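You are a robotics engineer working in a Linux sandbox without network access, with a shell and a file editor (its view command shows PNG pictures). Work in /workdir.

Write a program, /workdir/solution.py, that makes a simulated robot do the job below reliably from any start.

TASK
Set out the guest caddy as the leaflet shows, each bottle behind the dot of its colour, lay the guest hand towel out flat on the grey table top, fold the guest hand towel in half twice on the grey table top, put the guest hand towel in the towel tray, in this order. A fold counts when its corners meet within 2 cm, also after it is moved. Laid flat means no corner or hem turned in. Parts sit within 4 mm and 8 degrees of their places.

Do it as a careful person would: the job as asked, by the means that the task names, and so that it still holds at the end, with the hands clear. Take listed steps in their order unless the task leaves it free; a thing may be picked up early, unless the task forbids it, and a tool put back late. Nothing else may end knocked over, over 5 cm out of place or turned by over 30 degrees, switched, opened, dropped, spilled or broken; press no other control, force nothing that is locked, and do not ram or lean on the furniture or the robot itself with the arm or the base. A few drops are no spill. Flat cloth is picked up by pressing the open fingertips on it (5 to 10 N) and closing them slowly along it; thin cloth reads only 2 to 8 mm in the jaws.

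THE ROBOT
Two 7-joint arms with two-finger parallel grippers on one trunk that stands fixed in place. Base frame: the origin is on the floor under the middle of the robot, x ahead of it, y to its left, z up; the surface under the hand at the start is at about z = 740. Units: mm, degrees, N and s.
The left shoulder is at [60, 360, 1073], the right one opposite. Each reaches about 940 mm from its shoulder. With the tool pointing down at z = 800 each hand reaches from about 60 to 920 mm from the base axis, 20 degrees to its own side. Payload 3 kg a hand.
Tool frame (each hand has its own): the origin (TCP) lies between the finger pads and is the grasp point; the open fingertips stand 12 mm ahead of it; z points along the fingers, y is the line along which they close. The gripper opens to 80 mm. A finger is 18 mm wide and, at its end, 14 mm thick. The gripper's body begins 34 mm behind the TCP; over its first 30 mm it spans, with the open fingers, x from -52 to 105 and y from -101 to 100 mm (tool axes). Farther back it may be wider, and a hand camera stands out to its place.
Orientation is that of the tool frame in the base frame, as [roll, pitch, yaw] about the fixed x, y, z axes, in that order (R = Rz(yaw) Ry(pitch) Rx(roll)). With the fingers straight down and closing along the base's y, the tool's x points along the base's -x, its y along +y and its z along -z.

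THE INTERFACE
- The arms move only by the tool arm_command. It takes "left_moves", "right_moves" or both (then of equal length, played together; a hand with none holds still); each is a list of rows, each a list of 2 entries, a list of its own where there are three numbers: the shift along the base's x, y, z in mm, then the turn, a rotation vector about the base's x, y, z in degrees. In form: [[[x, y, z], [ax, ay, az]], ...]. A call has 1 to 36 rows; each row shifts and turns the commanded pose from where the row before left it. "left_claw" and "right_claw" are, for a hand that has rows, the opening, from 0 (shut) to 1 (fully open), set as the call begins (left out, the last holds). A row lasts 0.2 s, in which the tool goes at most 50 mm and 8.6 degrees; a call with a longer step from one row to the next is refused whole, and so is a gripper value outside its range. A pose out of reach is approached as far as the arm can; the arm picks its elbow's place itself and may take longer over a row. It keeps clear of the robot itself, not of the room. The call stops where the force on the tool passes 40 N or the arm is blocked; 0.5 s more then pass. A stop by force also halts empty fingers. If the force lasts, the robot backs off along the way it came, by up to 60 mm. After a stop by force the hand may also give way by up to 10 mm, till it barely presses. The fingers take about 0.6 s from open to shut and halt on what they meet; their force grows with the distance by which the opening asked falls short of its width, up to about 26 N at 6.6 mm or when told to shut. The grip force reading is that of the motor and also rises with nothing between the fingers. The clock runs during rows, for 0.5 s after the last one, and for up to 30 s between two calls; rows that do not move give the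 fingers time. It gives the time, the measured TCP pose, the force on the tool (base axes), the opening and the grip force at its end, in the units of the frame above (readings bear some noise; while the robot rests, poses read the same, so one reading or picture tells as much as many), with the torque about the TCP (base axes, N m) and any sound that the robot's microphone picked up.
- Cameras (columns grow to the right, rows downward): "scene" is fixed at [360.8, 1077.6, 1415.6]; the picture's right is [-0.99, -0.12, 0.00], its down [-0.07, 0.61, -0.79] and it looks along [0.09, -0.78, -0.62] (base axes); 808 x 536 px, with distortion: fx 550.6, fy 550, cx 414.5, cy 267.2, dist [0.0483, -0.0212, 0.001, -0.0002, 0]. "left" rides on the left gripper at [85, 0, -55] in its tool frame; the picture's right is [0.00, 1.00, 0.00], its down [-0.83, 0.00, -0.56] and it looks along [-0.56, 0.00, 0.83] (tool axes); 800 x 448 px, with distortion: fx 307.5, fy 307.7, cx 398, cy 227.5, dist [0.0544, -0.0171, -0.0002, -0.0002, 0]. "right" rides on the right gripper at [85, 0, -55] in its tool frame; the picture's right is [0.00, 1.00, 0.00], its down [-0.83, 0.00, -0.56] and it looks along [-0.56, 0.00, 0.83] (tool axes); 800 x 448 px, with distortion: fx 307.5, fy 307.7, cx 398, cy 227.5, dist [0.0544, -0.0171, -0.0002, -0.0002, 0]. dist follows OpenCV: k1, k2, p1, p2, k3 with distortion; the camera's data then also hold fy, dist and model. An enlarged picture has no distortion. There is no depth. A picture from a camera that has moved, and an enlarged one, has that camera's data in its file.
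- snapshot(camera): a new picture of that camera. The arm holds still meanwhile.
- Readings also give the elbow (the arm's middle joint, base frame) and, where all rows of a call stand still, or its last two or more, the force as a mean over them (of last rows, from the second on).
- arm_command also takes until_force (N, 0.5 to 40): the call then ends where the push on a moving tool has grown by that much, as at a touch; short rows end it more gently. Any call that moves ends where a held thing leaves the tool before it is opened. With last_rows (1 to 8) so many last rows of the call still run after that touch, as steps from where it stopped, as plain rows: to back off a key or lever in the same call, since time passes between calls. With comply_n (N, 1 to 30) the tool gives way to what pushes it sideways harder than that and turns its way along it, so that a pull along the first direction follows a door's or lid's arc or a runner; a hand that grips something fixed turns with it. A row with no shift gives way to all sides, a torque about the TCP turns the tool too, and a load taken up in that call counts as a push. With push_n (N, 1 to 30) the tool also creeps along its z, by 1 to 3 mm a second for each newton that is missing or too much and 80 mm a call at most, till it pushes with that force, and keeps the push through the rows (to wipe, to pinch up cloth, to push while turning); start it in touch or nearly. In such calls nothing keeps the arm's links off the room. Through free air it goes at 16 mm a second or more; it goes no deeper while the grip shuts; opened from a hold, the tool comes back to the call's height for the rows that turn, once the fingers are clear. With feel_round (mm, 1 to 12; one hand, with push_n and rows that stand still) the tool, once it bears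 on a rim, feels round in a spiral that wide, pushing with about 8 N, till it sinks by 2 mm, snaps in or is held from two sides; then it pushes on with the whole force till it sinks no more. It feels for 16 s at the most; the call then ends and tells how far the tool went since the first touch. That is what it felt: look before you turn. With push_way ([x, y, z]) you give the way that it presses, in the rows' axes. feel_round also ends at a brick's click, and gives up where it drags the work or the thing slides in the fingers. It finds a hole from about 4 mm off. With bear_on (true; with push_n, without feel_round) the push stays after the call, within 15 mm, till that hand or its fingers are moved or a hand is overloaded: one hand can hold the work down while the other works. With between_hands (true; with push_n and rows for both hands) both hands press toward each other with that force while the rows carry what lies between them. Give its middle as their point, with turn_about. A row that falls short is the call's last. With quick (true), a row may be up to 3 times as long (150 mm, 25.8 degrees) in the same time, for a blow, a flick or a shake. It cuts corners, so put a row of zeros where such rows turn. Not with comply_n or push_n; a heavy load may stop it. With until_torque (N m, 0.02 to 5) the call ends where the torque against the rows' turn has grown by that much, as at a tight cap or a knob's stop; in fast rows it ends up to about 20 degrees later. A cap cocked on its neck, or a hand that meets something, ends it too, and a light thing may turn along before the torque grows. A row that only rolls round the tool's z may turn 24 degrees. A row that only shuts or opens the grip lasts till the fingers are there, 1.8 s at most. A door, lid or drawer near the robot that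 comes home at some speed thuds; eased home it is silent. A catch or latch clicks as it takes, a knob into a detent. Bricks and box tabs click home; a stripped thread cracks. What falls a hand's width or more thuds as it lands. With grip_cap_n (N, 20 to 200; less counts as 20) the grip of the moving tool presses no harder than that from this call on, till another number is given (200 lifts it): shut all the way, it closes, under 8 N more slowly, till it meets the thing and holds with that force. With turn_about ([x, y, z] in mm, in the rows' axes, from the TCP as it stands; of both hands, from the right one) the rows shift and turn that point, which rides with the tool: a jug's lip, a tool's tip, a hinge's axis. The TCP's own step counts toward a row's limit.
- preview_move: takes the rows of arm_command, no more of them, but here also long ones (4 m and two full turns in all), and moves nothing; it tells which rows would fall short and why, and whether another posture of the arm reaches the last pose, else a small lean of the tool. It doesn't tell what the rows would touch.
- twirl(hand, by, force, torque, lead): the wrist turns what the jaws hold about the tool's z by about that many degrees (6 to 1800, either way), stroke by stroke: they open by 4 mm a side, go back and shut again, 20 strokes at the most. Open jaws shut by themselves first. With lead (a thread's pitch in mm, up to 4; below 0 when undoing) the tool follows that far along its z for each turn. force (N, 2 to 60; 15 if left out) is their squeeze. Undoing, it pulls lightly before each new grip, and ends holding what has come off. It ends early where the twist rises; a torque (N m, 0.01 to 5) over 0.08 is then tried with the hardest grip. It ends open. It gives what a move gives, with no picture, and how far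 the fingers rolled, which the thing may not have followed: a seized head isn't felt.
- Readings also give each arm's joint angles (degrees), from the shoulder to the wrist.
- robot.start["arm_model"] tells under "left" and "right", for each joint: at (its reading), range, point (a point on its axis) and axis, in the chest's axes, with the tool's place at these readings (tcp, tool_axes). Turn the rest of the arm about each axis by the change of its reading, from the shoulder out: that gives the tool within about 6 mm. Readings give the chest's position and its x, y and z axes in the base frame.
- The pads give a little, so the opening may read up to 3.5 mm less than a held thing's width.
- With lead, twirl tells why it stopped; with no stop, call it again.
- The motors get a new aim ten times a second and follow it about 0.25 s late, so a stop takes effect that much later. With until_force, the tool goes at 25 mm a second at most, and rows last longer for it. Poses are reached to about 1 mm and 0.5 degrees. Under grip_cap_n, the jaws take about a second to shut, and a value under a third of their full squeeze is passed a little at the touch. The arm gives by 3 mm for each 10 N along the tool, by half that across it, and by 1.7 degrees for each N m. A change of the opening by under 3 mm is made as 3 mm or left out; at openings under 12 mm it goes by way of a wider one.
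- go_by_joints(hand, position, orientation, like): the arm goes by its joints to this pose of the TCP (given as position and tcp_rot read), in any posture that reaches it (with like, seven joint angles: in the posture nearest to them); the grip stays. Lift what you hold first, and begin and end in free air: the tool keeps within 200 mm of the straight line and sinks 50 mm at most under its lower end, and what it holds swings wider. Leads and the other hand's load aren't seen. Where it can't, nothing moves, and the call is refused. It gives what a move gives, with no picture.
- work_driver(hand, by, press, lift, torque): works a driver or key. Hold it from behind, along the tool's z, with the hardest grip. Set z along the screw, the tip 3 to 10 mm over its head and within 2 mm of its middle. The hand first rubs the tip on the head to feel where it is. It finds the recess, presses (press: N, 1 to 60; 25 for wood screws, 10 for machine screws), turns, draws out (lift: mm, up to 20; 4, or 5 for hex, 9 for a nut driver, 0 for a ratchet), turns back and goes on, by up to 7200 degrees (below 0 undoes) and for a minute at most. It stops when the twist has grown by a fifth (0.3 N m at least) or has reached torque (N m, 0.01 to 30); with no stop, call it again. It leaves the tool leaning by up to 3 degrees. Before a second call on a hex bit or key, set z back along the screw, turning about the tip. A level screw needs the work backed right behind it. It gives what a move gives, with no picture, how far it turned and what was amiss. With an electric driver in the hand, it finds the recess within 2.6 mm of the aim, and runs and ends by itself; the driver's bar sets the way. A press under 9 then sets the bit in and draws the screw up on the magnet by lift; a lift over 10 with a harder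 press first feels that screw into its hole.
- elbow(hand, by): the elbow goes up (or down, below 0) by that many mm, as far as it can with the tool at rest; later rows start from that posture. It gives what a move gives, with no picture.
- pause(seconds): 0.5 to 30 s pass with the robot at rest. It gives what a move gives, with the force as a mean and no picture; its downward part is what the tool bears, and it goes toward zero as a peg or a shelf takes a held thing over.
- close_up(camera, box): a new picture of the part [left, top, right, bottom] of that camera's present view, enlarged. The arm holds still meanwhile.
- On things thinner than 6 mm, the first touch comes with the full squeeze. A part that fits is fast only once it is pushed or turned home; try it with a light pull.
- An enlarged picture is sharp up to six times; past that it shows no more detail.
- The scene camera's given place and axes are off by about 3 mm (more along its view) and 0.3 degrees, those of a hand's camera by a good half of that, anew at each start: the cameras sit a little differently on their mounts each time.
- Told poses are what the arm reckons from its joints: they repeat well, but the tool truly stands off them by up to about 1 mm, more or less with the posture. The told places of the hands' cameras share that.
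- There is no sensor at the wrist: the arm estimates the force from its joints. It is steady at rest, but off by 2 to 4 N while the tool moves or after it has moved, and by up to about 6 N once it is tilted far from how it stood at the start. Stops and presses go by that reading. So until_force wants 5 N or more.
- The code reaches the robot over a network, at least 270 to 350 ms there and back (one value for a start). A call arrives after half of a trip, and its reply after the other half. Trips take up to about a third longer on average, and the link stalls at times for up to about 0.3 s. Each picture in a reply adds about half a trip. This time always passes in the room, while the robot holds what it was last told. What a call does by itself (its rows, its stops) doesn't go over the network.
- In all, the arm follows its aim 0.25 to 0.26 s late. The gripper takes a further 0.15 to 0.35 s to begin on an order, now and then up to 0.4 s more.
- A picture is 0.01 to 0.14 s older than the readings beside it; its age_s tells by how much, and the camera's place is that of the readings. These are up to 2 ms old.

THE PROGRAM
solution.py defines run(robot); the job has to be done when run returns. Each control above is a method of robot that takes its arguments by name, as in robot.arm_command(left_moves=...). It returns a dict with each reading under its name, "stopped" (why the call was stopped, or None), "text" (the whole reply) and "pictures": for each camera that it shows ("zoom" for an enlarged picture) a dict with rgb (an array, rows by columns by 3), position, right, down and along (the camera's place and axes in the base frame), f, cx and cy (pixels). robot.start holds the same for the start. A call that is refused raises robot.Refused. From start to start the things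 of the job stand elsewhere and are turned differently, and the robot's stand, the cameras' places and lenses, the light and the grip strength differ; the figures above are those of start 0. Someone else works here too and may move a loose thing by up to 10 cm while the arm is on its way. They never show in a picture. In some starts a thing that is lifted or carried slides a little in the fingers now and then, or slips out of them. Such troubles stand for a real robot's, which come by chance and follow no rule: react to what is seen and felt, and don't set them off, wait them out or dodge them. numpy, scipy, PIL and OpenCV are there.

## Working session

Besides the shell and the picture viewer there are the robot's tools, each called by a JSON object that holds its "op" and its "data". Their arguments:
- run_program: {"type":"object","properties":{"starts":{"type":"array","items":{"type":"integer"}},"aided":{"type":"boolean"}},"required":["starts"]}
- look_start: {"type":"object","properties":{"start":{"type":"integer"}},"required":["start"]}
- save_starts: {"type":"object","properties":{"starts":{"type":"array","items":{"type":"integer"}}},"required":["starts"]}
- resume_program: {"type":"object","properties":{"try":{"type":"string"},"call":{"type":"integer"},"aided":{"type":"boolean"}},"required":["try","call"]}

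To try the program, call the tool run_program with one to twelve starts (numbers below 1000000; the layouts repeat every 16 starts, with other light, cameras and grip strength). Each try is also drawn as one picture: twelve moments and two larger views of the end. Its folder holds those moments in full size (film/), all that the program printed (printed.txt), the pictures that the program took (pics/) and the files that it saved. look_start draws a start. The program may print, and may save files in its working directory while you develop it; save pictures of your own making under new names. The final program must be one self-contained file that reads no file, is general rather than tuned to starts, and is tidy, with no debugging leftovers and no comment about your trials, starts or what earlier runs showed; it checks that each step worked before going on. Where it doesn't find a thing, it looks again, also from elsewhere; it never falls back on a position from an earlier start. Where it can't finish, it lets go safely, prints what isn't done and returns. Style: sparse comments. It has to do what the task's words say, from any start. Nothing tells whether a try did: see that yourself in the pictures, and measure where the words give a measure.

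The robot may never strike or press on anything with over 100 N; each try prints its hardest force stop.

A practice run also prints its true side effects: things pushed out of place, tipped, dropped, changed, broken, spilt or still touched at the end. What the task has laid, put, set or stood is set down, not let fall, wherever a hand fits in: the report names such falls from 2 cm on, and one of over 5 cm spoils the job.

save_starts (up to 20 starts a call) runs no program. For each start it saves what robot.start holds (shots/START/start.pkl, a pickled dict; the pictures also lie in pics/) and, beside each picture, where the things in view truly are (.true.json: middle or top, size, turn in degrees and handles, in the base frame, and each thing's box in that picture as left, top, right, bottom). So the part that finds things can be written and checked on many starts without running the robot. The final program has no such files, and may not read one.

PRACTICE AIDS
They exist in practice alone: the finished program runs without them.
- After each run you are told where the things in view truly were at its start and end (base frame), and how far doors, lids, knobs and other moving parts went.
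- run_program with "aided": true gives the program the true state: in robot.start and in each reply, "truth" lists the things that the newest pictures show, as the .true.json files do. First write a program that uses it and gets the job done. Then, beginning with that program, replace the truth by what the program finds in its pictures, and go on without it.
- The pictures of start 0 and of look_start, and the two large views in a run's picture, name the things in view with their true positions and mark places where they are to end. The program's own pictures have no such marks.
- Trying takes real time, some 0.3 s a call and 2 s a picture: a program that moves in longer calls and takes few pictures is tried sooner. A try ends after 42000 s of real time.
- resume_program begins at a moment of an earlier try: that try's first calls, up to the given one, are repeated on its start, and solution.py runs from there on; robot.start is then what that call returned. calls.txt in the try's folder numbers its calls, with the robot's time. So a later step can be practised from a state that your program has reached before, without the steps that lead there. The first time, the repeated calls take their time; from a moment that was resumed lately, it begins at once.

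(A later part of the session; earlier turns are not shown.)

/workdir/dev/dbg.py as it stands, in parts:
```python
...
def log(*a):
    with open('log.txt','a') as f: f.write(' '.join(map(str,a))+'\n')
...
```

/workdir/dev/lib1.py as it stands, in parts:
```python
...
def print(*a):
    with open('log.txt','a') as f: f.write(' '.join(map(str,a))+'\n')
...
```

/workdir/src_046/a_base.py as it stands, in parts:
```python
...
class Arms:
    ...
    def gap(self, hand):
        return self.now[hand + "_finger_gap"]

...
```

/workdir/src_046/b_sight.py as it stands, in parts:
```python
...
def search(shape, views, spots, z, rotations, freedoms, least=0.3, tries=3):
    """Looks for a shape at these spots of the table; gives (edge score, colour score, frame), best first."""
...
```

```bash
cd /workdir; for r in 040 041 042 043 044 045 047; do echo -n "$r ERR1 ok/all: "; cat runs/${r}_start*/log.txt 2>/dev/null | grep -c "ERR1 1" | tr '\n' ' '; cat runs/${r}_start*/log.txt 2>/dev/null| grep -c "ERR1"; done; grep -n "" runs/047_start310/log.txt | sed -n '/choose_site/,$p' | head -60 | cut -c1-260
```

```text
040 ERR1 ok/all: 11 14
041 ERR1 ok/all: 9 19
042 ERR1 ok/all: 10 30
043 ERR1 ok/all: 17 32
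044 ERR1 ok/all: 7 34
045 ERR1 ok/all: 10 18
047 ERR1 ok/all: 10 29
46:282 513.8 choose_site -> None  [411.5  21.2] [611.5  21.2] 1 edge 384 cpu3
47:284 520.9 look a0.30 [182, 181, 198, 234] [[569, -43, 743], [658, 7, 743], [660, 98, 743], [413, 118, 752]] 0.3 809.0
48:   hems 23:4.9 3-:6.0 3-:6.8 -3:6.8
49:  PREVIEW 285 left hand would fall short: row 7, 8, 9 (row 7: the arm would meet the other arm; short by 98.0 mm and 5.0 degrees; another posture of the arm reaches the last pose)
50:295 548.4 pinch -> True  L1/1 d34 gap[4.4, 3.6] [([3.4, 1.2], 4), ([7.1, 4.7], 3)] pitch[0, 24] at[[632, 101], [426, 115]] 
51:   lay sure
52:  STOP 297 557.6 stopped in row 16 (left hand): the force on the tool changed by as much as was asked; the commanded pose now lies on the row's line, as far along as the tool go
53:297 557.6 draw_taut 100.00 -> 123.98   
54:305 586.2 look a0.99 [414, 296, 411, 295] [[826, 170, 743], [827, -127, 743], [412, -122, 744], [414, 168, 750]] 1.0 752.0
55:305 586.2 is_flat -> True   
56:316 606.6 pinch -> True  L1/1 d34 gap[2.8, 2.8] [([4.1, 1.9], 2), ([3.9, 1.5], 4)] pitch[0, 0] at[[424, 155], [423, -106]] 
57:322  sight 25 [[2, -1], [1, 1]] jaw [[[10, 0, -10]], [[13, 0, 3]]] [2.8, 2.8]
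58:328  gauge l 2 ([-13, 4], [2, 6]) truth low..top [[2, -1, 3], [-7, 7, 15]]
59:329  gauge r 2 ([17, -36], [1, 0]) truth low..top [[0, -1, 3], [21, -41, 3]]
60:329 624.1 judge -> 36.71   
61:329 624.1 ERR1 0 [-9, 9, 12] [21, 39, 0]
62:332 633.9 look a0.51 [194, 309, 204, 303] [[614, 184, 743], [609, -110, 743], [630, -71, 743], [605, 193, 755]] 0.52 768.0
63:   hems --:3.9 --:6.2 --:6.3 13:6.4
64:341 656.1 pinch -> True  L2/1 d48 gap[4.8, 10.0] [([9.1, 9.8], 3), ([9.3, 9.9], 1)] pitch[6, 6] at[[590, -54], [593, 169]] 
65:347 671.4 look a0.49 [185, 308, 201, 300] [[608, 184, 743], [600, -109, 743], [609, -73, 747], [593, 196, 746]] 0.51 767.0
66:   hems --:4.6 --:6.3 1-:6.8 --:6.9
67:356 691.1 pinch -> True  L2/1 d48 gap[4.0, 4.6] [([8.0, 11.0], 4), ([8.7, 11.9], 3)] pitch[0, 6] at[[573, -73], [578, 170]] 
68:   lay sure
69:  STOP 358 697.5 stopped in row 13 (right hand): the force on the tool changed by as much as was asked; the commanded pose now lies on the row's line, as far along as the tool g
70:358 697.5 draw_taut 113.17 -> 129.70   
71:368 725.9 look a0.97 [411, 297, 408, 289] [[793, 187, 743], [806, -109, 743], [391, -108, 744], [386, 176, 752]] 0.98 752.0
72:368 725.9 is_flat -> False   
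73:   hems 32:3.5 10:4.3 21:5.1 03:5.4
74:377 745.6 pinch -> True  L1/1 d34 gap[3.0, 4.2] [([3.8, 1.3], 4), ([4.5, 2.4], 4)] pitch[0, 6] at[[394, 159], [401, -91]] 
75:   lay sure
76:  STOP 379 751.4 stopped in row 9 (right hand): the force on the tool changed by as much as was asked; the commanded pose now lies on the row's line, as far along as the tool go
77:379 751.4 draw_taut 116.30 -> 124.59   
78:387 777.6 look a0.99 [411, 297, 415, 293] [[848, 152, 743], [831, -145, 743], [419, -121, 743], [431, 165, 748]] 1.0 748.0
79:387 777.6 is_flat -> True   
80:398 798.3 pinch -> True  L1/1 d34 gap[3.2, 4.4] [([3.8, 1.1], 3), ([4.1, 1.6], 4)] pitch[0, 0] at[[441, 151], [430, -106]] 
81:404  sight 25 [[2, -3], [-2, 0]] jaw [[[11, -1, -4]], [[11, 0, 3]]] [3.0, 4.4]
82:410  gauge l 2 ([-20, 5], [2, 4]) truth low..top [[2, -1, 3], [-18, 4, 8]]
83:411  gauge r 2 ([-24, -16], [2, 0]) truth low..top [[1, -2, 3], [-15, -16, 22]]
84:411 816.2 judge -> 27.47   
85:411 816.2 ERR1 0 [-20, 7, 5] [-15, 16, 19]
86:414 826.3 look a0.51 [207, 300, 213, 303] [[609, 143, 743], [576, -151, 743], [561, -135, 762], [589, 150, 748]] 0.53 762.0
87:   hems --:3.7 10:5.1 1-:5.9 --:6.0
88:423 847.8 pinch -> True  L2/1 d48 gap[3.6, 3.2] [([8.6, 9.2], 3), ([8.6, 9.1], 2)] pitch[0, 6] at[[560, -113], [587, 131]] 
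89:   lay sure
90:  STOP 425 853.8 stopped in row 9 (right hand): the force on the tool changed by as much as was asked; the commanded pose now lies on the row's line, as far along as the tool go
91:425 853.8 draw_taut 113.71 -> 123.38   
92:436 884.9 look a0.97 [411, 296, 407, 289] [[809, 215, 743], [854, -79, 743], [439, -123, 744], [404, 160, 753]] 1.0 753.0
93:436 884.9 is_flat -> False   
94:   hems 32:2.9 10:4.3 21:4.9 03:5.1
95:445 905.2 pinch -> True  L1/1 d34 gap[4.8, 4.0] [([3.9, 1.7], 5), ([4.5, 2.1], 5)] pitch[0, 6] at[[415, 146], [447, -103]] 
96:   lay sure
97:  STOP 447 911.3 stopped in row 9 (right hand): the force on the tool changed by as much as was asked; the commanded pose now lies on the row's line, as far along as the tool go
98:447 911.3 draw_taut 117.09 -> 127.20   
99:454 937.5 look a0.98 [410, 297, 414, 292] [[831, 192, 743], [847, -106, 743], [435, -122, 750], [417, 165, 752]] 1.0 752.0
100:454 937.5 is_flat -> True   
101:465 959.1 pinch -> True  L1/1 d34 gap[4.4, 4.4] [([3.8, 1.4], 6), ([4.2, 1.7], 5)] pitch[0, 6] at[[428, 153], [444, -106]] 
102:471  sight 25 [[2, -1], [0, -1]] jaw [[[12, 1, -6]], [[7, 0, -5]]] [3.2, 4.4]
103:477  gauge l 2 ([-15, 5], [2, 5]) truth low..top [[2, -1, 3], [-13, 5, 8]]
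104:478  gauge r 2 ([-20, -16], [0, 1]) truth low..top [[0, -1, 3], [-12, -15, 10]]
105:478 976.6 judge -> 24.62   
```

```bash
cd /workdir; cat dev/w0.py; for s in 307 306 316 311 317; do echo == $s; grep -n "" runs/047_start$s/log.txt | grep -B7 -m2 -E "ERR1 0 \[-(5|6|10)[0-9]," | cut -c1-230; done
```

```text
import random
rnd=random.SystemRandom()
def tw():
    t=SPY.truth.get('guest hand towel'); return np.array(t['own_corners'],float) if t else np.zeros((4,3))
def twlog(tag):
    t=SPY.truth.get('guest hand towel')
    log(SPY.n,SPY.t,tag,*((np.int32(t['own_corners']).tolist(),t['lies_open'],t['top_z']) if t else ()))
def jaw(A,h): return [np.int32(carry(np.linalg.inv(A.frame(h)),x).round()).tolist() for x in tw() if norm(x-A.frame(h)[:3,3])<55 and x[2]>765]
def who(c,C):
    d=norm(C[:,:2]-c.at,axis=1); return int(d.argmin()) if d.min()<14 else '-'
def heights(A,h,inw):
    F=A.frame(h); g=A.gap(h); t=carry(F,[(0,g/2+3,12),(0,-g/2-3,12)]); t=t[np.argsort(-t[:,:2]@inw)]; return (t[:,2]-740).round(1).tolist()
def I(x): return np.int32(np.round(x)).tolist()
NOTE={}
def trace_towel():
    trace(Towel,'choose_site',lambda s:f'{s.near} {s.far} {s.sideways} edge {s.bench.edge:.0f}')
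    trace(Towel,'pinch',lambda s,p,g:f'L{g.layers}/{g.taken} d{g.depth} gap{[NOTE.pop("gap"+h,None) for h in p]} {[NOTE.pop(h,None) for h in p]} pitch{[I(p[h][4:]@way(p[h][3])) for h in p]} at{[I(p[h][:2]) for h in p]}',False)
    trace(Towel,'pleat',lambda s,p:f'{[s.arms.gap(h) for h in p]} {[I(s.arms.pose(h)) for h in p]}',False)
    for n in ('put_down','drag','shake_out','judge','is_flat','unfold','transfer','draw_aside'): trace(Towel,n,args=False)
    trace(Towel,'draw_taut')
    fq=Towel.squeeze
    def squeeze(s,inward,pinch):
        for h in inward: NOTE[h]=heights(s.arms,h,inward[h]),I(s.arms.now[h+'_contact_force'][2])
        fq(s,inward,pinch)
        for h in inward: NOTE['gap'+h]=s.arms.gap(h)
    Towel.squeeze=squeeze
    f=Towel.sight
    def sight(s,c,o,l,w):
        r=f(s,c,o,l,w); C=tw()
        if w==25 or not r: log(SPY.n,' sight',w,r and [I(r[h]-c[h]) for h in r],'jaw',[jaw(s.arms,h) for h in HANDS],[s.arms.gap(h) for h in HANDS])
        return r
    Towel.sight=sight
    g=Towel.spread
    def spread(s,o):
        log('   hems',' '.join(f'{who(a,tw())}{who(b,tw())}:{d:.1f}' for d,a,b in o.hems()[:4])); return g(s,o)
    Towel.spread=spread
    fg=Towel.gauge
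    def gauge(s,hand,target,normals,layers):
        r=fg(s,hand,target,normals,layers); C=tw(); C=C[norm(C[:,:2]-target,axis=1)<70]; C=C[np.argsort(C[:,2])]
        log(SPY.n,' gauge',hand[0],layers,r and (I(r[0]),I(r[1])),'truth low..top',[I(normals@(c[:2]-target))+[int(c[2]-740)] for c in C]); return r
    Towel.gauge=gauge
def sides(o,a=0):
    q=o.quad(a); return q is not None and I(norm(q-np.roll(q,1,0),axis=1))
def loose(b):
    b.rest=[Block(t['centre'],t['foot_top_z'][1],vec(t['size'][:2])/2,t['yaw']) for n,t in SPY.truth.items() if n in NAMES.values() and 'brush' not in n or n=='toothbrush rest']
def flat(T,rounds=6):
    for k in range(rounds+1):
        o=T.look(); twlog(f'look a{o.area:.2f} {sides(o)}')
        if o.is_rectangle(*SHAPES[0]): return o
        if k<rounds: T.spread(o)
def spreadof(C): return I(max(norm(a-b) for a in C for b in C))
def trayerr(b):
    t=SPY.truth.get('towel tray')
    return t and b.tray is not None and (I(b.tray[:2,3]-t['centre'][:2]),I(wrap(heading(b.tray[:,0])-t['yaw']-90,0,180)))
== 307
41:245 440.4 look a0.99 [416, 297, 412, 296] [[825, 357, 743], [819, 61, 743], [405, 72, 746], [412, 364, 744]] 1.0 748.0
42:245 440.4 is_flat -> True   
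43:256 461.5 pinch -> True  L1/1 d34 gap[4.3, 4.6] [([4.5, 1.9], 5), ([4.5, 2.3], 2)] pitch[0, 0] at[[424, 349], [417, 91]] 
44:262  sight 25 [[0, -1], [0, 0]] jaw [[[11, -1, 12]], [[19, 1, 11]]] [3.6, 4.3]
45:268  gauge l 2 ([-59, 10], [0, 0]) truth low..top [[0, -2, 3]]
46:269  gauge r 2 ([-23, -30], [2, 0]) truth low..top [[-1, 0, 3], [-61, -15, 25]]
47:269 479.9 judge -> 61.74   
48:269 479.9 ERR1 0 [-107, 4, 12] [-61, 14, 22]
== 306
43:232 425.9 look a1.00 [417, 297, 414, 295] [[794, -160, 743], [789, 137, 743], [378, 133, 743], [379, -156, 746]] 1.0 751.0
44:232 425.9 is_flat -> True   
45:243 449.3 pinch -> True  L1/1 d34 gap[4.6, 4.6] [([4.0, 1.7], 6), ([3.7, 1.3], 5)] pitch[0, 0] at[[392, 119], [391, -141]] 
46:249  sight 25 [[1, 0], [-1, 0]] jaw [[[14, -1, 12]], [[13, 0, 12]]] [4.6, 4.6]
47:255  gauge l 2 ([-67, 9], [3, 1]) truth low..top [[-4, -3, 3], [-59, 7, 18]]
48:256  gauge r 2 ([-57, -11], [1, 0]) truth low..top [[-1, -2, 3], [-48, -15, 17]]
49:256 466.8 judge -> 69.42   
50:256 466.8 ERR1 0 [-55, 12, 15] [-47, 14, 14]
== 316
41:245 447.2 look a1.00 [412, 298, 416, 296] [[779, 21, 743], [783, 316, 743], [369, 315, 743], [368, 23, 744]] 1.0 748.0
42:245 447.2 is_flat -> True   
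43:256 469.2 pinch -> True  L1/1 d34 gap[4.0, 4.7] [([4.2, 1.8], 2), ([4.3, 2.0], 3)] pitch[0, 0] at[[382, 299], [381, 40]] 
44:262  sight 25 [[3, -1], [-1, -1]] jaw [[[15, -1, 7]], [[16, 0, 13]]] [3.3, 4.7]
45:268  gauge l 2 ([-33, -4], [3, -1]) truth low..top [[0, -5, 3], [-52, 1, 34]]
46:269  gauge r 2 ([-64, -9], [1, 0]) truth low..top [[-2, -1, 3], [-57, -12, 22]]
47:269 486.5 judge -> 60.89   
48:269 486.5 ERR1 0 [-51, 9, 31] [-54, 14, 19]
== 311
62:310 629.0 look a0.99 [416, 299, 414, 294] [[337, -77, 743], [365, 210, 753], [777, 183, 744], [752, -112, 743]] 1.0 753.0
63:310 629.0 is_flat -> True   
64:321 649.5 pinch -> True  L1/1 d34 gap[3.2, 4.8] [([3.7, 1.3], 4), ([3.6, 1.2], 5)] pitch[0, 0] at[[375, 197], [352, -64]] 
65:327  sight 25 [[2, -1], [-1, 0]] jaw [[[8, 0, -10]], [[15, 1, 12]]] [2.9, 4.8]
66:333  gauge l 2 ([-56, 7], [2, 0]) truth low..top [[0, -5, 4]]
67:334  gauge r 2 ([-25, -21], [-1, -1]) truth low..top [[-4, -3, 3], [-69, -13, 15]]
68:334 667.2 judge -> 58.24   
69:334 667.2 ERR1 0 [-103, 18, 11] [-64, 14, 12]
== 317
68:316 586.0 is_flat -> True   
69:327 608.8 pinch -> True  L1/1 d34 gap[4.2, 4.4] [([6.2, 4.1], 4), ([5.7, 3.5], 2)] pitch[-18, 12] at[[220, 169], [224, -90]] 
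70:330  sight 70 None jaw [[[5, -2, 19]], [[12, 1, 10]]] [4.2, 4.2]
71:333  sight 25 [[-9, 1], [-21, -3]] jaw [[[5, -3, 19]], [[13, 0, 10]]] [4.2, 4.2]
72:339  gauge l 2 ([-41, 4], [1, -2]) truth low..top [[-2, -5, 4], [-62, 4, 19]]
73:340  gauge r 2 ([-25, -30], [-1, -2]) truth low..top [[-3, -2, 3], [-41, -16, 27]]
74:340 626.0 judge -> 42.95   
75:340 626.0 ERR1 0 [-60, 11, 15] [-37, 16, 24]
```

```bash
cd /workdir; cat > /tmp/f1.py <<'E'
import re,glob,sys
for r in sys.argv[1:]:
  for f in sorted(glob.glob(f'/workdir/runs/{r}_start*/log.txt')):
    L=open(f).read().split('\n')
    for i,l in enumerate(L):
        if 'ERR1' in l:
            look=pin=jaw=None
            for m in L[i::-1]:
                if pin is None and 'pinch ->' in m: pin=m
                if jaw is None and 'jaw' in m: jaw=m
                if 'look a' in m: look=m;break
            a=re.search(r'look a(\S+) (\[.*?\])',look)
            g=re.search(r'gap(\[.*?\]).*pitch(\[.*?\])',pin) if pin else None
            j=re.search(r'jaw (.*)',jaw) if jaw else None
            cz=re.findall(r', (7\d\d)\]',look)
            print(f.split('/')[-2][:3],f.split('/')[-2][9:],l.split('ERR1')[1].ljust(34),a and a.group(2),' '.join(str(int(z)-740) for z in cz),g and g.group(1),g and g.group(2),j and j.group(1)[:60])
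E
python /tmp/f1.py 040 041 043 044 045 047
```

```text
040 161  1 [-8, 12, 1] [10, 24, 20] 21.5   [402, 296, 407, 291] 3 3 3 3 [4.3, 4.8] [0, 6] [[[12, 1, 6]], [[19, 2, 9]]] [4.1, 4.7]
040 176  1 [-10, 10, 2] [-2, 15, 15] 12.4  [415, 297, 416, 291] 6 3 4 8 [3.4, 4.5] [6, -6] [[[16, 0, 6]], [[11, 1, 10]]] [3.4, 4.5]
040 178  1 [-17, 13, 3] [-7, 20, 20] 36.6  [410, 297, 408, 293] 3 3 3 3 [4.5, 5.0] [0, 0] [[[10, -1, 6]], [[15, 1, 12]]] [4.5, 4.8]
040 179  1 [-12, 7, 9] [6, 15, 8] 18.7     [411, 297, 413, 297] 3 3 5 13 [5.0, 3.2] [0, 0] [[[12, 0, -5]], [[11, 0, 11]]] [3.2, 3.2]
040 182  1 [-9, 11, 14] [21, 20, 8] 30.8   [415, 298, 413, 291] 6 3 3 4 [4.0, 4.3] [0, 6] [[[10, -1, 10]], [[15, 0, 12]]] [3.8, 4.3]
040 183  1 [-2, 6, 12] [15, 18, 14] 23.8   [417, 296, 404, 293] 3 3 3 9 [4.7, 5.2] [0, 0] [[[16, -1, 11]], [[9, 1, 1]]] [4.7, 5.2]
040 185  1 [0, 6, 5] [-2, 7, 16] 9.3       [416, 296, 410, 294] 3 3 3 7 [3.9, 4.6] [0, 0] [[[14, -1, 7]], [[16, 1, 11]]] [3.5, 4.6]
040 186  1 [-1, 7, 5] [-10, 8, 18] 14.6    [411, 297, 412, 290] 3 3 3 3 [4.0, 4.0] [0, 6] [[[17, 0, 3]], [[12, 2, 10]]] [3.6, 4.0]
040 187  1 [2, 2, 6] [2, 10, 16] 10.2      [415, 298, 412, 291] 3 3 9 3 [4.3, 4.0] [0, 6] [[[11, 1, -2]], [[13, 2, 10]]] [4.3, 3.8]
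040 188  1 [0, 6, 5] [7, 15, 14] 10.2      [416, 296, 414, 293] 3 3 3 8 [4.2, 4.6] [0, 0] [[[11, 1, -2]], [[13, 1, 12]]] [4.0, 4.5]
040 190  1 [-2, 10, 9] [13, 10, 2] 15.3    [416, 298, 414, 298] 3 3 12 8 [3.1, 3.2] [0, 0] [[[12, 1, -8]], [[12, 0, -5]]] [3.1, 3.2]
040 191  0 [-412, 5, 9] [-410, 17, 0] inf  [414, 295, 414, 294] 3 3 3 12 [None, None] [0, 0] None
040 191  0 [-409, 7, 14] [-410, 17, 0] inf [414, 295, 411, 295] 3 3 3 17 [None, None] [0, 0] None
040 191  0 [-407, 7, 15] [-410, 17, 0] inf [414, 296, 408, 294] 3 3 3 18 [None, None] [0, 0] None
041 192  0 [-33, 10, 36] [-54, 21, 15]     [410, 289, 408, 296] 3 3 3 10 [4.0, 4.8] [6, 0] [[[15, -1, 5]], [[15, 0, 11]]] [3.2, 4.5]
041 192  0 [-50, 13, 30] [-61, 22, 14]     [409, 291, 409, 296] 3 3 4 6 [4.5, 4.5] [6, 0] [[[11, 0, -1]], [[13, 1, 11]]] [4.2, 4.5]
041 193  1 [-2, 12, 5] [8, 21, 17]         [407, 288, 408, 295] 3 3 5 4 [4.8, 5.7] [0, 6] [[[17, -1, 8]], [[10, 0, 11]]] [4.6, 5.6]
041 194  1 [0, 13, 7] [16, 24, 10]         [407, 292, 411, 296] 3 3 3 12 [4.6, 4.9] [0, 0] [[[16, -2, 12]], [[8, 1, 1]]] [4.4, 4.8]
041 195  0 [-9, 13, 14] [4, 19, 12]        [397, 288, 414, 296] 3 3 16 11 [4.7, 4.7] [0, 6] [[[14, -1, -1]], [[16, 1, 9]]] [4.7, 4.7]
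041 195  1 [1, 10, 6] [-2, 15, 9]          [399, 291, 414, 297] 3 3 3 9 [4.7, 4.3] [0, 6] [[[16, -1, 11]], [[13, 1, 5]]] [4.3, 4.3]
041 196  0 [-6, 19, 7] [24, 24, -2]        [409, 291, 416, 300] 3 3 3 7 [4.8, 4.5] [0, 0] [[[18, -1, 13]], [[11, 1, 13]]] [4.8, 4.5]
041 196  0 [-11, 17, 15] [12, 25, 10]      [413, 296, 413, 298] 12 3 3 9 [3.4, 4.2] [0, 0] [[[15, 0, -3]], [[12, 2, 12]]] [2.9, 4.2]
041 196  1 [-4, 5, 16] [-14, 14, 11]       [408, 290, 418, 298] 3 3 3 8 [3.2, 3.5] [0, 6] [[[17, 0, -1]], [[11, 1, 11]]] [3.0, 3.5]
041 197  0 [-10, 19, 13] [25, 22, 5]       [397, 292, 413, 296] 3 3 3 3 [4.7, 5.0] [0, 0] [[[16, -1, 12]], [[14, 2, 13]]] [4.6, 4.7]
041 197  0 [-11, 12, 13] [21, 27, 6]       [410, 290, 414, 297] 3 3 7 3 [3.4, 4.3] [0, 6] [[[20, 0, -1]], [[10, 1, 11]]] [3.4, 4.2]
041 197  0 [-97, 23, 9] [-55, 25, 8]       [411, 288, 416, 298] 3 3 3 3 [4.6, 4.3] [0, 6] [[[13, -1, 13]], [[14, 1, 11]]] [4.6, 3.4]
041 200  0 [-4, 15, 11] [-15, 13, 4]       [413, 293, 416, 300] 4 8 -3 -2 [5.1, 5.1] [0, 0] [[[16, -1, 11]], [[17, 2, 13]]] [5.1, 4.7]
041 200  0 [-67, 11, 16] [-32, 21, 34]     [414, 294, 418, 299] 5 6 3 -7 [2.7, 3.9] [0, 0] [[[-13, -20, 36]], [[9, -1, -4]]] [2.7, 3.1]
041 202  1 [-1, 11, 5] [6, 19, 14]         [409, 293, 414, 296] 3 3 7 7 [4.6, 4.6] [0, 0] [[[15, -1, 11]], [[16, 1, 12]]] [4.6, 4.6]
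041 203  1 [-7, 18, 11] [26, 26, 7]        [404, 293, 410, 295] 3 3 3 13 [4.6, 4.6] [0, 0] [[[13, -1, 11]], [[16, 1, 11]]] [4.6, 4.6]
041 205  1 [-2, 10, 8] [7, 13, 17]         [417, 297, 406, 296] 3 3 3 7 [4.5, 4.3] [-18, 12] [[[16, -1, 18]], [[20, 1, 9]]] [4.3, 4.3]
041 206  1 [-8, 14, 8] [7, 17, 5]          [412, 297, 414, 297] 6 3 12 13 [5.1, 3.0] [0, 0] [[[13, 1, -4]], [[12, 0, -4]]] [3.0, 3.0]
041 207  1 [-2, 7, 9] [7, 19, 11]          [415, 294, 414, 298] 8 3 4 3 [4.5, 4.5] [0, 0] [[[11, 0, 11]], [[12, 1, 12]]] [4.5, 4.5]
043 225  0 [-1, 7, 3] [-4, 11, 18]         [408, 297, 414, 295] 3 3 3 3 [4.4, 4.6] [0, 0] [[[11, 1, -2]], [[16, 1, 13]]] [4.2, 4.6]
043 225  1 [-4, 10, 3] [-4, 16, 18]        [415, 300, 410, 290] 3 3 13 5 [3.7, 4.6] [0, 6] [[[16, 0, -3]], [[16, 1, 11]]] [3.7, 4.6]
043 225  0 [-14, 5, 28] [2, 15, 12]        [408, 299, 411, 290] 3 3 5 5 [3.5, 4.2] [0, 6] [[[16, 0, 6]], [[16, 1, 5]]] [3.3, 4.0]
043 225  0 [4, 7, 8] [-5, 13, 15]          [413, 292, 407, 291] 3 3 3 4 [4.6, 4.8] [0, 6] [[[15, -1, 13]], [[16, 2, 9]]] [4.4, 4.8]
043 226  1 [1, 9, 10] [-3, 14, 17]         [410, 295, 409, 292] 3 3 6 3 [4.6, 4.6] [0, 0] [[[16, -1, 11]], [[17, 1, 12]]] [4.6, 4.6]
043 226  0 [3, -1, 5] [-7, 6, 19]          [417, 298, 414, 297] 3 3 3 3 [3.2, 4.4] [0, 0] [[[9, 0, -2]], [[13, 1, 13]]] [3.1, 4.2]
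043 226  1 [-5, 9, 1] [4, 16, 17]          [412, 298, 416, 295] 3 3 4 5 [4.1, 4.9] [0, 0] [[[12, 1, -1]], [[10, 2, 12]]] [4.1, 4.9]
043 227  0 [-11, 12, 6] [13, 16, 1]        [408, 297, 414, 299] 4 3 8 14 [3.4, 3.8] [0, 0] [[[17, 0, -7]], [[16, -1, -2]]] [3.0, 3.6]
043 230  0 [-10, 17, 11] [-7, 22, 15]      [406, 295, 412, 293] 3 3 4 14 [3.1, 3.1] [0, 0] [[[13, 0, -12]], [[15, 0, 5]]] [2.9, 3.1]
043 230  0 [-8, 10, 14] [-3, 27, 25]       [411, 296, 411, 296] 3 3 7 15 [3.3, 4.2] [0, 0] [[[15, 0, -8]], [[9, -1, -1]]] [3.3, 4.2]
043 230  0 [-10, 11, 13] [31, 23, 0]       [411, 296, 416, 292] 3 3 3 3 [4.4, 4.6] [0, 0] [[[11, -1, 8]], [[18, 1, 13]]] [4.2, 4.6]
043 230  1 [-6, 5, 14] [16, 19, 4]         [414, 297, 411, 289] 4 3 9 3 [4.4, 4.4] [0, 6] [[[9, -1, 11]], [[12, 0, -4]]] [4.0, 4.4]
043 231  1 [-6, 12, 6] [4, 19, 11]         [418, 296, 408, 292] 3 3 3 6 [4.1, 4.0] [-18, 18] [[[7, -1, 16]], [[13, 1, 1]]] [4.1, 4.0]
043 231  0 [-2, 6, 13] [2, 16, 17]         [416, 296, 416, 286] 3 3 2 7 [4.1, 4.3] [-12, 18] [[[12, 0, 5]], [[20, 3, 7]]] [4.0, 3.8]
043 231  1 [-3, 11, 7] [7, 15, 15]         [414, 298, 410, 287] 3 3 2 1 [3.1, 4.5] [-12, 18] [[[9, 0, 1]], [[19, 1, 8]]] [3.1, 4.5]
043 233  0 [-17, 11, 9] [-2, 20, 9]        [416, 298, 420, 293] 6 7 3 14 [4.1, 3.4] [0, 0] [[[22, 1, -1]], [[13, 0, -5]]] [3.7, 3.1]
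043 234  1 [-6, 12, 4] [9, 12, 4]          [419, 297, 416, 297] 3 8 3 14 [3.2, 4.8] [0, 0] [[[9, 0, -6]], [[17, 1, 12]]] [3.0, 4.8]
043 234  1 [-4, 7, 3] [1, 13, 11]          [414, 297, 420, 296] 3 8 3 8 [4.0, 5.2] [0, 0] [[[9, 0, -8]], [[16, 1, 13]]] [3.2, 5.2]
043 234  1 [-3, 11, 3] [7, 15, 5]          [419, 299, 414, 295] 3 10 3 12 [3.8, 4.5] [0, 0] [[[10, 0, -7]], [[13, 1, 12]]] [3.2, 4.5]
043 235  0 [-13, 14, 12] [16, 18, 3]       [411, 297, 414, 289] 3 3 3 3 [4.6, 4.6] [0, 6] [[[13, 1, -2]], [[16, 2, 11]]] [4.4, 4.6]
043 235  1 [-14, 8, 1] [8, 16, 5]          [417, 298, 414, 291] 3 8 3 9 [3.5, 3.0] [0, 6] [[[17, 0, -5]], [[14, 0, 9]]] [3.0, 3.0]
043 235  0 [-9, 2, 8] [-1, 10, 14]         [410, 297, 417, 296] 6 3 4 3 [3.9, 4.4] [0, 0] [[[12, -1, 13]], [[7, 0, -4]]] [3.7, 4.4]
043 236  0 [3, 5, 4] [1, 10, 6]            [417, 298, 414, 293] 3 3 3 8 [4.3, 3.2] [0, 0] [[[16, 0, 7]], [[12, 1, -8]]] [3.5, 3.0]
043 236  1 [0, 10, 4] [-3, 11, 6]          [415, 297, 398, 293] 3 3 6 13 [4.1, 4.6] [0, 0] [[[14, 0, -3]], [[13, 0, -7]]] [3.8, 3.5]
043 238  0 [-2, 7, 10] [17, 16, 0]         [415, 299, 408, 296] 4 3 14 3 [3.0, 3.5] [0, 0] [[[3, 0, -7]], [[9, 0, -8]]] [2.9, 3.5]
043 238  0 [0, 7, 9] [20, 16, 0]           [415, 297, 414, 293] 5 3 11 6 [3.2, 3.5] [0, 0] [[[6, 0, -6]], [[12, 0, -5]]] [3.0, 3.4]
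043 238  1 [-7, 7, 7] [6, 9, 4]            [414, 298, 415, 295] 5 3 19 12 [5.2, 3.5] [0, 0] [[[11, 0, -4]], [[14, 0, -7]]] [3.4, 3.4]
043 238  1 [-10, 14, 7] [0, 11, 6]         [413, 295, 409, 298] 4 3 11 13 [5.2, 4.6] [0, 0] [[[14, -1, -4]], [[14, 0, -6]]] [3.3, 3.4]
043 240  1 [-2, 10, 10] [-8, 18, 19]       [415, 294, 415, 293] 6 3 6 3 [3.5, 4.8] [0, 0] [[[13, 0, 9]], [[10, 0, 13]]] [3.4, 4.8]
043 240  1 [-1, 10, 7] [2, 13, 17]         [417, 299, 418, 297] 4 3 3 3 [4.3, 4.6] [0, 6] [[[17, 1, 12]], [[13, 1, 13]]] [3.3, 4.6]
043 241  1 [0, 6, 7] [-4, 13, 15]          [415, 295, 410, 289] 3 3 3 3 [4.6, 3.8] [0, 6] [[[17, -2, 11]], [[12, 0, 11]]] [4.6, 3.8]
043 241  1 [-6, 12, 3] [2, 19, 12]         [417, 299, 412, 291] 3 3 5 3 [3.8, 4.1] [0, 0] [[[13, 0, 4]], [[14, 1, 9]]] [3.8, 4.1]
044 256  1 [-6, 14, 5] [9, 18, 16]         [414, 295, 410, 292] 3 3 8 4 [4.8, 4.8] [6, 0] [[[14, -1, -1]], [[16, 1, 13]]] [4.3, 4.8]
044 258  0 [-4, 10, 7] [-33, 18, 5]        [413, 297, 414, 296] 7 7 5 13 [3.2, 4.4] [0, 0] [[[11, 0, -11]], [[9, -1, -2]]] [3.1, 4.3]
044 258  0 [-13, 15, 6] [6, 21, 3]         [412, 297, 414, 295] 6 3 8 11 [3.4, 4.2] [0, 0] [[[22, -1, -1]], [[8, 0, -12]]] [3.2, 3.4]
044 259  0 [-7, 13, 7] [18, 21, 0]         [412, 296, 414, 297] 6 3 7 13 [4.6, 3.9] [0, 0] [[[16, 0, -5]], [[15, 1, -3]]] [3.3, 3.1]
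044 259  0 [-6, 15, 6] [17, 26, 6]         [417, 300, 417, 291] 5 3 3 13 [4.3, 4.3] [0, 6] [[[21, 0, -11]], [[13, 0, 12]]] [3.1, 4.3]
044 259  0 [-13, 17, 6] [0, 26, 7]         [414, 297, 413, 297] 5 3 10 17 [4.3, 4.0] [-6, 6] [[[26, 0, -2]], [[12, -1, 4]]] [3.4, 3.9]
044 259  0 [-401, 31, 22] [-408, 45, 4]    [412, 298, 410, 293] 6 3 7 28 None None None
044 259  0 [-401, 31, 22] [-408, 45, 4]    [412, 300, 414, 292] 6 3 7 28 None None None
044 259  0 [-401, 31, 22] [-408, 45, 4]    [412, 300, 414, 292] 6 3 7 28 None None None
044 259  0 [-401, 31, 22] [-408, 45, 4]    [412, 299, 413, 293] 6 3 7 28 None None None
044 259  0 [-2, 16, 4] [19, 20, 5]         [414, 299, 413, 299] 6 3 4 6 [3.8, 4.5] [0, 0] [[[9, 1, -13]], [[12, 1, 13]]] [3.1, 4.5]
044 259  0 [-7, 25, 0] [34, 39, 0]         [413, 300, 414, 290] 6 3 8 27 [3.8, 4.3] [0, 6] [[[25, 0, -13]], [[11, 0, -3]]] [3.4, 4.2]
044 260  1 [-7, 16, 8] [14, 21, 7]         [407, 296, 407, 294] 5 6 3 3 [4.8, 4.8] [0, 0] [[[16, -1, 11]], [[15, 1, 13]]] [4.8, 4.8]
044 262  0 [-10, 16, 13] [18, 20, 7]       [416, 296, 413, 292] 3 3 3 3 [4.0, 4.3] [0, 0] [[[11, -2, 11]], [[15, 1, 14]]] [4.0, 4.3]
044 262  0 [-9, 13, 13] [-30, 21, 6]       [416, 296, 413, 291] 4 3 3 3 [4.7, 2.8] [0, 6] [[[11, -1, 13]], [[14, 0, -2]]] [4.3, 2.8]
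044 262  0 [-5, 15, 14] [24, 21, 7]        [418, 296, 411, 291] 3 3 3 4 [4.7, 4.7] [0, 6] [[[10, -1, 11]], [[16, 1, 12]]] [4.3, 4.7]
044 264  1 [-3, 14, 13] [3, 19, 18]        [411, 298, 412, 289] 3 4 2 2 [4.7, 4.4] [0, 6] [[[17, -1, 11]], [[13, 1, 11]]] [4.6, 4.4]
044 265  1 [-2, 13, 5] [3, 21, 17]         [416, 295, 409, 295] 3 3 3 6 [4.3, 4.8] [0, 0] [[[9, 0, 8]], [[13, 1, 12]]] [4.0, 4.8]
044 267  0 [-6, 15, 7] [21, 19, 9]         [411, 295, 412, 292] 3 3 3 10 [4.8, 4.8] [0, 0] [[[16, -1, 12]], [[12, 1, 10]]] [4.8, 4.6]
044 267  0 [-6, 9, 12] [17, 15, 3]         [414, 296, 415, 287] 3 3 3 7 [4.6, 4.6] [0, 6] [[[11, -1, 8]], [[13, 0, 10]]] [4.6, 4.6]
044 267  0 [-4, 15, 13] [20, 24, 0]        [415, 297, 411, 295] 3 3 7 8 [3.3, 4.6] [0, 0] [[[10, -1, -4]], [[15, 0, 11]]] [3.3, 4.6]
044 267  1 [-9, 12, 4] [6, 14, 4]          [416, 299, 416, 291] 12 11 3 4 [5.1, 4.4] [0, 0] [[[12, -1, -7]], [[14, 0, -3]]] [3.3, 3.3]
044 269  0 [-412, 0, -1] [-413, 3, 5]      [415, 296, 414, 295] 3 4 3 8 None None None
044 269  0 [-412, 0, -1] [-413, 3, 5]      [414, 296, 415, 295] 3 4 3 8 None None None
044 269  0 [-412, 0, -1] [-413, 3, 5]      [412, 296, 413, 295] 3 4 3 8 None None None
044 269  0 [-412, 0, -1] [-413, 3, 5]      [413, 296, 413, 296] 3 4 3 8 None None None
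044 269  1 [-1, 12, 6] [2, 16, 17]         [415, 296, 411, 297] 3 5 3 8 [4.3, 4.6] [-18, 12] [[[6, -3, 18]], [[20, 0, 8]]] [4.1, 4.6]
044 270  0 [-9, 18, 7] [20, 25, 0]         [416, 300, 412, 296] 8 11 3 9 [3.0, 4.1] [0, 0] [[[20, 1, -3]], [[11, 0, -8]]] [3.0, 3.3]
044 270  0 [-10, 14, 13] [10, 21, 1]       [416, 298, 417, 298] 3 10 3 9 [6.7, 4.4] [0, 0] [[[12, 0, 11]], [[11, 0, -8]]] [4.4, 3.3]
044 270  0 [-7, 12, 10] [19, 25, 7]        [422, 296, 413, 296] 3 3 22 12 [6.3, 4.8] [6, 0] [[[12, -2, 10]], [[9, 1, 12]]] [4.8, 4.8]
044 270  0 [-8, 15, 12] [22, 21, 7]        [409, 298, 417, 293] 4 3 7 11 [4.4, 4.8] [6, 0] [[[14, -1, 10]], [[12, 1, 11]]] [4.4, 4.8]
044 271  0 [-4, 15, 6] [10, 19, 17]        [410, 298, 416, 293] 3 3 3 5 [4.6, 4.6] [0, 0] [[[15, -1, 12]], [[13, 0, 12]]] [4.6, 4.6]
044 271  0 [-5, 14, 6] [17, 24, 16]        [414, 298, 412, 292] 3 3 12 5 [3.4, 4.9] [0, 0] [[[14, 0, -7]], [[10, 1, 12]]] [3.4, 4.9]
044 271  1 [-7, 15, 9] [8, 20, 17]         [416, 298, 411, 291] 3 3 3 -2 [4.6, 4.6] [0, 6] [[[19, -1, 12]], [[15, 0, 11]]] [4.6, 4.6]
045 261  0 [-11, 13, 13] [12, 15, 7]       [405, 296, 409, 290] 3 3 3 3 [4.7, 4.8] [0, 6] [[[17, -1, 7]], [[15, 1, 9]]] [4.6, 4.7]
045 261  0 [-11, 9, 11] [-19, 16, 7]       [412, 296, 410, 289] 3 3 3 6 [3.2, 4.3] [0, 6] [[[12, 0, 11]], [[19, 1, 7]]] [3.1, 4.2]
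045 262  0 [-11, 16, 18] [25, 23, 0]       [412, 296, 413, 292] 5 3 3 3 [12.1, 4.3] [0, 0] [[[11, -3, 10]], [[16, 1, 13]]] [12.1, 4.3]
045 262  0 [-11, 10, 12] [11, 22, 4]       [412, 298, 413, 288] 8 6 5 3 [4.0, 4.7] [0, 6] [[[11, -2, 12]], [[13, 1, 11]]] [3.7, 4.7]
045 262  1 [-5, 14, 14] [11, 14, 0]        [408, 296, 417, 292] 4 6 8 5 [3.7, 4.7] [0, 0] [[[11, -2, 11]], [[14, 1, 10]]] [3.7, 4.7]
045 272  1 [-6, 10, 7] [2, 14, 13]         [411, 296, 412, 292] 3 3 3 11 [4.7, 4.7] [6, 0] [[[13, -2, 10]], [[15, 1, 10]]] [4.7, 4.7]
045 273  1 [-5, 11, 4] [11, 20, 15]        [415, 297, 413, 293] 3 5 5 3 [4.8, 4.5] [0, 0] [[[19, -1, 13]], [[10, 1, 13]]] [4.8, 4.5]
045 275  1 [-13, 7, 7] [2, 9, 6]           [412, 297, 414, 298] 3 3 6 14 [4.6, 3.8] [0, 0] [[[13, 0, -5]], [[17, -1, 0]]] [3.1, 3.8]
045 276  1 [-4, 8, 7] [7, 16, 8]           [412, 297, 413, 289] 6 10 3 3 [3.0, 3.0] [0, 6] [[[19, 0, -2]], [[4, 0, -14]]] [3.0, 3.0]
045 279  0 [-8, 11, 10] [-14, 10, 6]       [412, 295, 411, 294] 3 3 3 8 [4.6, 4.8] [0, 0] [[[15, -1, 13]], [[12, 0, 2]]] [4.6, 4.6]
045 279  1 [-12, 10, 7] [1, 12, 9]         [411, 296, 410, 295] 3 3 4 7 [3.2, 4.6] [0, 0] [[[14, 0, -2]], [[11, 0, 5]]] [3.0, 4.4]
045 279  0 [-11, 8, 4] [-6, 18, 6]         [414, 298, 414, 291] 3 3 20 13 [4.4, 3.2] [0, 6] [[[11, -1, -4]], [[11, 0, -7]]] [3.2, 3.0]
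045 280  0 [-42, 1, 44] [-44, 16, 15]      [401, 302, 417, 292] 3 3 3 3 [3.0, 4.7] [0, 0] [[[2, 0, -9]], [[15, 1, 12]]] [2.9, 4.6]
045 280  1 [-2, 11, 7] [5, 15, 5]          [419, 298, 417, 294] 3 7 -1 10 [4.2, 3.4] [0, 0] [[[17, 0, 14]], [[-2, 0, -15]]] [3.3, 3.4]
045 283  0 [-9, 13, 5] [18, 20, -1]        [418, 299, 420, 297] 3 9 12 3 [3.2, 3.1] [0, 0] [[[8, 0, -8]], [[19, 0, -3]]] [3.2, 2.9]
045 283  1 [-7, 9, 6] [14, 17, 9]          [414, 297, 416, 294] 3 3 3 5 [4.7, 3.1] [0, 0] [[[6, -1, 10]], [[21, 0, -4]]] [4.0, 3.1]
045 285  1 [-1, 11, 5] [9, 19, 9]          [411, 297, 413, 295] 3 4 3 3 [4.1, 4.1] [-18, 18] [[[9, -2, 19]], [[13, 0, 5]]] [4.1, 3.1]
045 286  1 [-12, 10, 8] [5, 15, 5]         [413, 299, 414, 297] 6 3 14 14 [4.8, 3.4] [0, 0] [[[12, 0, -4]], [[13, 0, -4]]] [3.2, 3.3]
047 304  1 [-2, 8, 12] [1, 14, 6]          [417, 296, 413, 298] 3 3 3 9 [4.5, 3.2] [0, 0] [[[14, -1, 11]], [[6, -1, -14]]] [4.5, 3.2]
047 304  1 [-9, 11, 10] [10, 18, 16]       [416, 298, 414, 296] 3 3 3 4 [4.5, 4.5] [6, 0] [[[12, -1, 10]], [[15, 0, 12]]] [4.5, 4.5]
047 305  1 [-2, 9, 4] [2, 13, 18]          [407, 297, 410, 291] 3 3 8 3 [4.9, 5.2] [0, 6] [[[15, -1, 0]], [[15, 1, 11]]] [4.5, 5.2]
047 306  0 [-55, 12, 15] [-47, 14, 14]     [417, 297, 414, 295] 3 3 3 6 [4.6, 4.6] [0, 0] [[[14, -1, 12]], [[13, 0, 12]]] [4.6, 4.6]
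047 306  1 [-2, 14, 3] [7, 15, 7]          [409, 297, 413, 289] 5 9 5 3 [3.5, 4.6] [0, 6] [[[10, 0, -10]], [[14, 1, 9]]] [3.2, 4.6]
047 307  0 [-107, 4, 12] [-61, 14, 22]     [416, 297, 412, 296] 3 3 6 4 [4.3, 4.6] [0, 0] [[[11, -1, 12]], [[19, 1, 11]]] [3.6, 4.3]
047 309  0 [-6, 11, 10] [23, 18, 7]        [416, 297, 414, 294] 3 3 3 3 [4.6, 4.4] [0, 0] [[[16, -1, 13]], [[11, 2, 1]]] [4.6, 4.1]
047 309  0 [-4, 10, 13] [23, 16, 7]        [418, 297, 412, 295] 3 3 9 4 [4.6, 8.7] [0, 0] [[[14, -1, 0]], [[6, 1, 7]]] [4.6, 4.4]
047 309  0 [-5, 11, 7] [18, 16, 1]         [412, 298, 411, 290] 3 10 7 8 [4.8, 4.8] [0, 6] [[[16, -1, -1]], [[10, 0, -3]]] [4.6, 4.6]
047 309  1 [-6, 12, 7] [17, 15, 1]         [416, 297, 417, 291] 3 10 3 6 [4.6, 4.4] [0, 6] [[[16, -1, 13]], [[-1, -1, -10]]] [4.6, 4.1]
047 310  0 [-9, 9, 12] [21, 39, 0]         [414, 296, 411, 295] 3 3 4 10 [2.8, 2.8] [0, 0] [[[10, 0, -10]], [[13, 0, 3]]] [2.8, 2.8]
047 310  0 [-20, 7, 5] [-15, 16, 19]       [411, 297, 415, 293] 3 3 3 8 [3.2, 4.4] [0, 0] [[[11, -1, -4]], [[11, 0, 3]]] [3.0, 4.4]
047 310  0 [-14, 6, 5] [-11, 14, 7]        [410, 297, 414, 292] 3 3 10 12 [4.4, 4.4] [0, 6] [[[12, 1, -6]], [[7, 0, -5]]] [3.2, 4.4]
047 310  0 [-12, 6, 4] [12, 41, 4]         [406, 296, 410, 295] 3 3 3 17 [4.8, 4.2] [0, 0] [[[15, 1, -6]], [[9, -1, -2]]] [3.2, 4.2]
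047 310  0 [-5, -1, 6] [-43, 7, 22]        [414, 295, 412, 295] 3 3 3 17 [3.2, 4.0] [0, 0] [[[6, 0, -12]], [[10, 0, 5]]] [3.0, 4.0]
047 310  0 [-14, 8, 4] [-5, 18, 6]         [414, 297, 412, 295] 3 3 9 17 [4.8, 4.0] [0, 0] [[[15, 0, -5]], [[9, 0, -3]]] [3.2, 4.0]
047 310  0 [-4, 1, 6] [-38, 8, 21]         [414, 298, 411, 296] 3 3 6 16 [3.4, 3.2] [0, 0] [[[10, 0, -11]], [[21, -1, -3]]] [3.2, 3.0]
047 310  0 [-11, 9, 3] [7, 17, 6]          [410, 296, 411, 292] 3 3 8 16 [4.2, 4.8] [0, 0] [[[13, 0, -8]], [[19, 0, -2]]] [3.4, 3.8]
047 311  0 [-6, 14, 1] [23, 21, 10]        [418, 298, 416, 297] 5 8 4 5 [3.9, 5.6] [0, 0] [[[2, 1, -9]], [[13, 1, 13]]] [3.8, 5.6]
047 311  0 [-103, 18, 11] [-64, 14, 12]    [416, 299, 414, 294] 3 13 4 3 [3.2, 4.8] [0, 0] [[[8, 0, -10]], [[15, 1, 12]]] [2.9, 4.8]
047 311  1 [-9, 11, 4] [10, 15, 9]         [416, 298, 417, 298] 3 8 3 3 [3.9, 6.4] [0, 0] [[[8, 0, -4]], [[16, 2, 13]]] [2.9, 6.4]
047 313  1 [-4, 14, 6] [4, 16, 10]         [416, 296, 413, 292] 3 3 3 12 [6.1, 4.9] [0, 0] [[[21, -2, 13]], [[7, 1, 3]]] [6.1, 4.9]
047 316  0 [-51, 9, 31] [-54, 14, 19]      [412, 298, 416, 296] 3 3 3 4 [4.0, 4.7] [0, 0] [[[15, -1, 7]], [[16, 0, 13]]] [3.3, 4.7]
047 316  1 [-4, 9, 3] [9, 14, 10]          [417, 298, 416, 292] 3 7 5 3 [3.1, 5.3] [0, 0] [[[5, 0, -8]], [[12, 1, 12]]] [3.1, 5.2]
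047 317  0 [-60, 11, 15] [-37, 16, 24]     [416, 296, 416, 298] 3 3 5 6 [4.2, 4.4] [-18, 12] [[[5, -3, 19]], [[13, 0, 10]]] [4.2, 4.2]
047 317  0 [-12, -3, 5] [-27, 18, 0]       [419, 303, 419, 289] 7 7 5 9 [3.4, 4.0] [-18, 18] [[[12, 0, -2]], [[7, 0, -2]]] [3.1, 4.0]
047 317  1 [0, 12, 14] [8, 16, 14]         [404, 304, 416, 294] 3 3 3 3 [4.4, 4.4] [-18, 18] [[[15, 0, 19]], [[13, 1, 10]]] [4.4, 4.2]
047 318  0 [-2, 14, 6] [20, 19, 6]         [409, 300, 415, 298] 3 4 3 4 [4.7, 4.3] [0, 0] [[[17, -1, 13]], [[11, 1, 2]]] [4.7, 4.3]
047 318  1 [-7, 11, 6] [7, 16, 12]         [417, 302, 415, 291] 3 3 3 5 [3.2, 5.0] [0, 6] [[[17, -1, 6]], [[13, 1, 11]]] [2.9, 5.0]
```

```bash
cd /workdir; grep -n "" runs/047_start316/log.txt | awk -F: '{print}' | grep -B8 -A3 "passed its limit" | cut -c1-330; sed -n '375,386p;480,486p' runs/047_start316/calls.txt | cut -c1-200; ls runs/047_start316 runs/047_start316/pics | head -20
```

```text
72:360 719.8 draw_taut 100.00 -> 112.45   
73:369 749.0 look a0.47 False [[557, 212, 748], [435, 88, 760], [648, 165, 743], [602, 298, 754]] 0.46 774.0
74:   hems -2:6.2 --:6.4 --:6.9 -2:7.0
75:379 771.6 pinch -> True  L1/1 d34 gap[5.1, 4.4] [([7.1, 4.4], 12), ([6.7, 4.5], 1)] pitch[0, 18] at[[440, 38], [628, 168]] 
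76:   lay short
77:  STOP 381 784.9 stopped in row 36 (right hand): the force on the tool changed by as much as was asked; the commanded pose now lies on the row's line, as far along as the tool g
78:381 784.9 draw_taut 104.12 -> 170.28   
79:381 784.9 crosswise_site -> [384.7 219. ]   
80:  STOP 383 793.5 stopped in row 25 (left hand): the force on the tool passed its limit at 70 N (the readings are from after the stop); the commanded pose is now the measured one
81:386 799.6 put_down -> False   
82:390 813.9 look a0.72 [245, 322, 247, 376] [[558, 134, 743], [446, 33, 748], [431, 410, 743], [641, 375, 743]] 0.69 785.0
83:   hems --:4.8 --:6.1 --:6.7 --:6.7
--
107:   hems -1:5.8 -1:6.0 1-:7.3 --:7.7
108:468 1028.1 pinch -> True  L1/1 d34 gap[6.1, 3.1] [([12.1, 8.8], 22), ([3.7, 1.3], 6)] pitch[24, 0] at[[363, 301], [403, 65]] 
109:   lay short
110:  STOP 471 1035.6 stopped in row 11 (left hand): the force on the tool changed by as much as was asked; the commanded pose now lies on the row's line, as far along as the tool go
111:471 1035.6 draw_taut 109.04 -> 123.54   
112:478 1064.0 look a0.38 False [[327, 165, 743], [379, 47, 743], [399, 289, 743], [427, 286, 743]] 0.37 797.0
113:   hems -1:5.8 -1:6.4 -0:6.5 -0:6.6
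114:  STOP 482 1076.6 stopped in row 5 (left hand): the force on the tool changed by as much as was asked; the commanded pose now lies on the row's line, as far along as the tool got
115:  STOP 484 1081.2 stopped in row 3 (left hand): the force on the tool passed its limit at 43 N (the readings are from after the stop); the commanded pose is now the measured one
116:487 1086.5 pinch -> True  L1/1 d34 gap[6.9, 4.0] [([11.7, 8.4], 31), ([4.4, 2.1], 4)] pitch[-6, 6] at[[381, 326], [393, 63]] 
117:   lay short
118:  STOP 489 1093.5 stopped in row 15 (left hand): the force on the tool changed by as much as was asked; the commanded pose now lies on the row's line, as far along as the tool go
375 765.9 s arm_command
376 767.3 s arm_command
377 768.8 s arm_command
378 770.2 s arm_command
379 771.6 s arm_command
380 776.7 s arm_command
381 784.9 s arm_command
382 787.6 s arm_command
383 793.5 s arm_command
384 794.9 s arm_command
385 797.5 s arm_command
386 799.6 s arm_command
480 1072.2 s arm_command
481 1073.9 s arm_command
482 1076.6 s arm_command
483 1079.6 s arm_command
484 1081.2 s arm_command
485 1082.7 s arm_command
486 1084.5 s arm_command
runs/047_start316:
calls.txt
film
film.png
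log.txt
pics
printed.txt
solution.py
truth_004.json
truth_006.json
truth_007.json
truth_010.json
truth_016.json
truth_021.json
truth_027.json
truth_029.json
truth_032.json
truth_038.json
truth_043.json
truth_052.json
```

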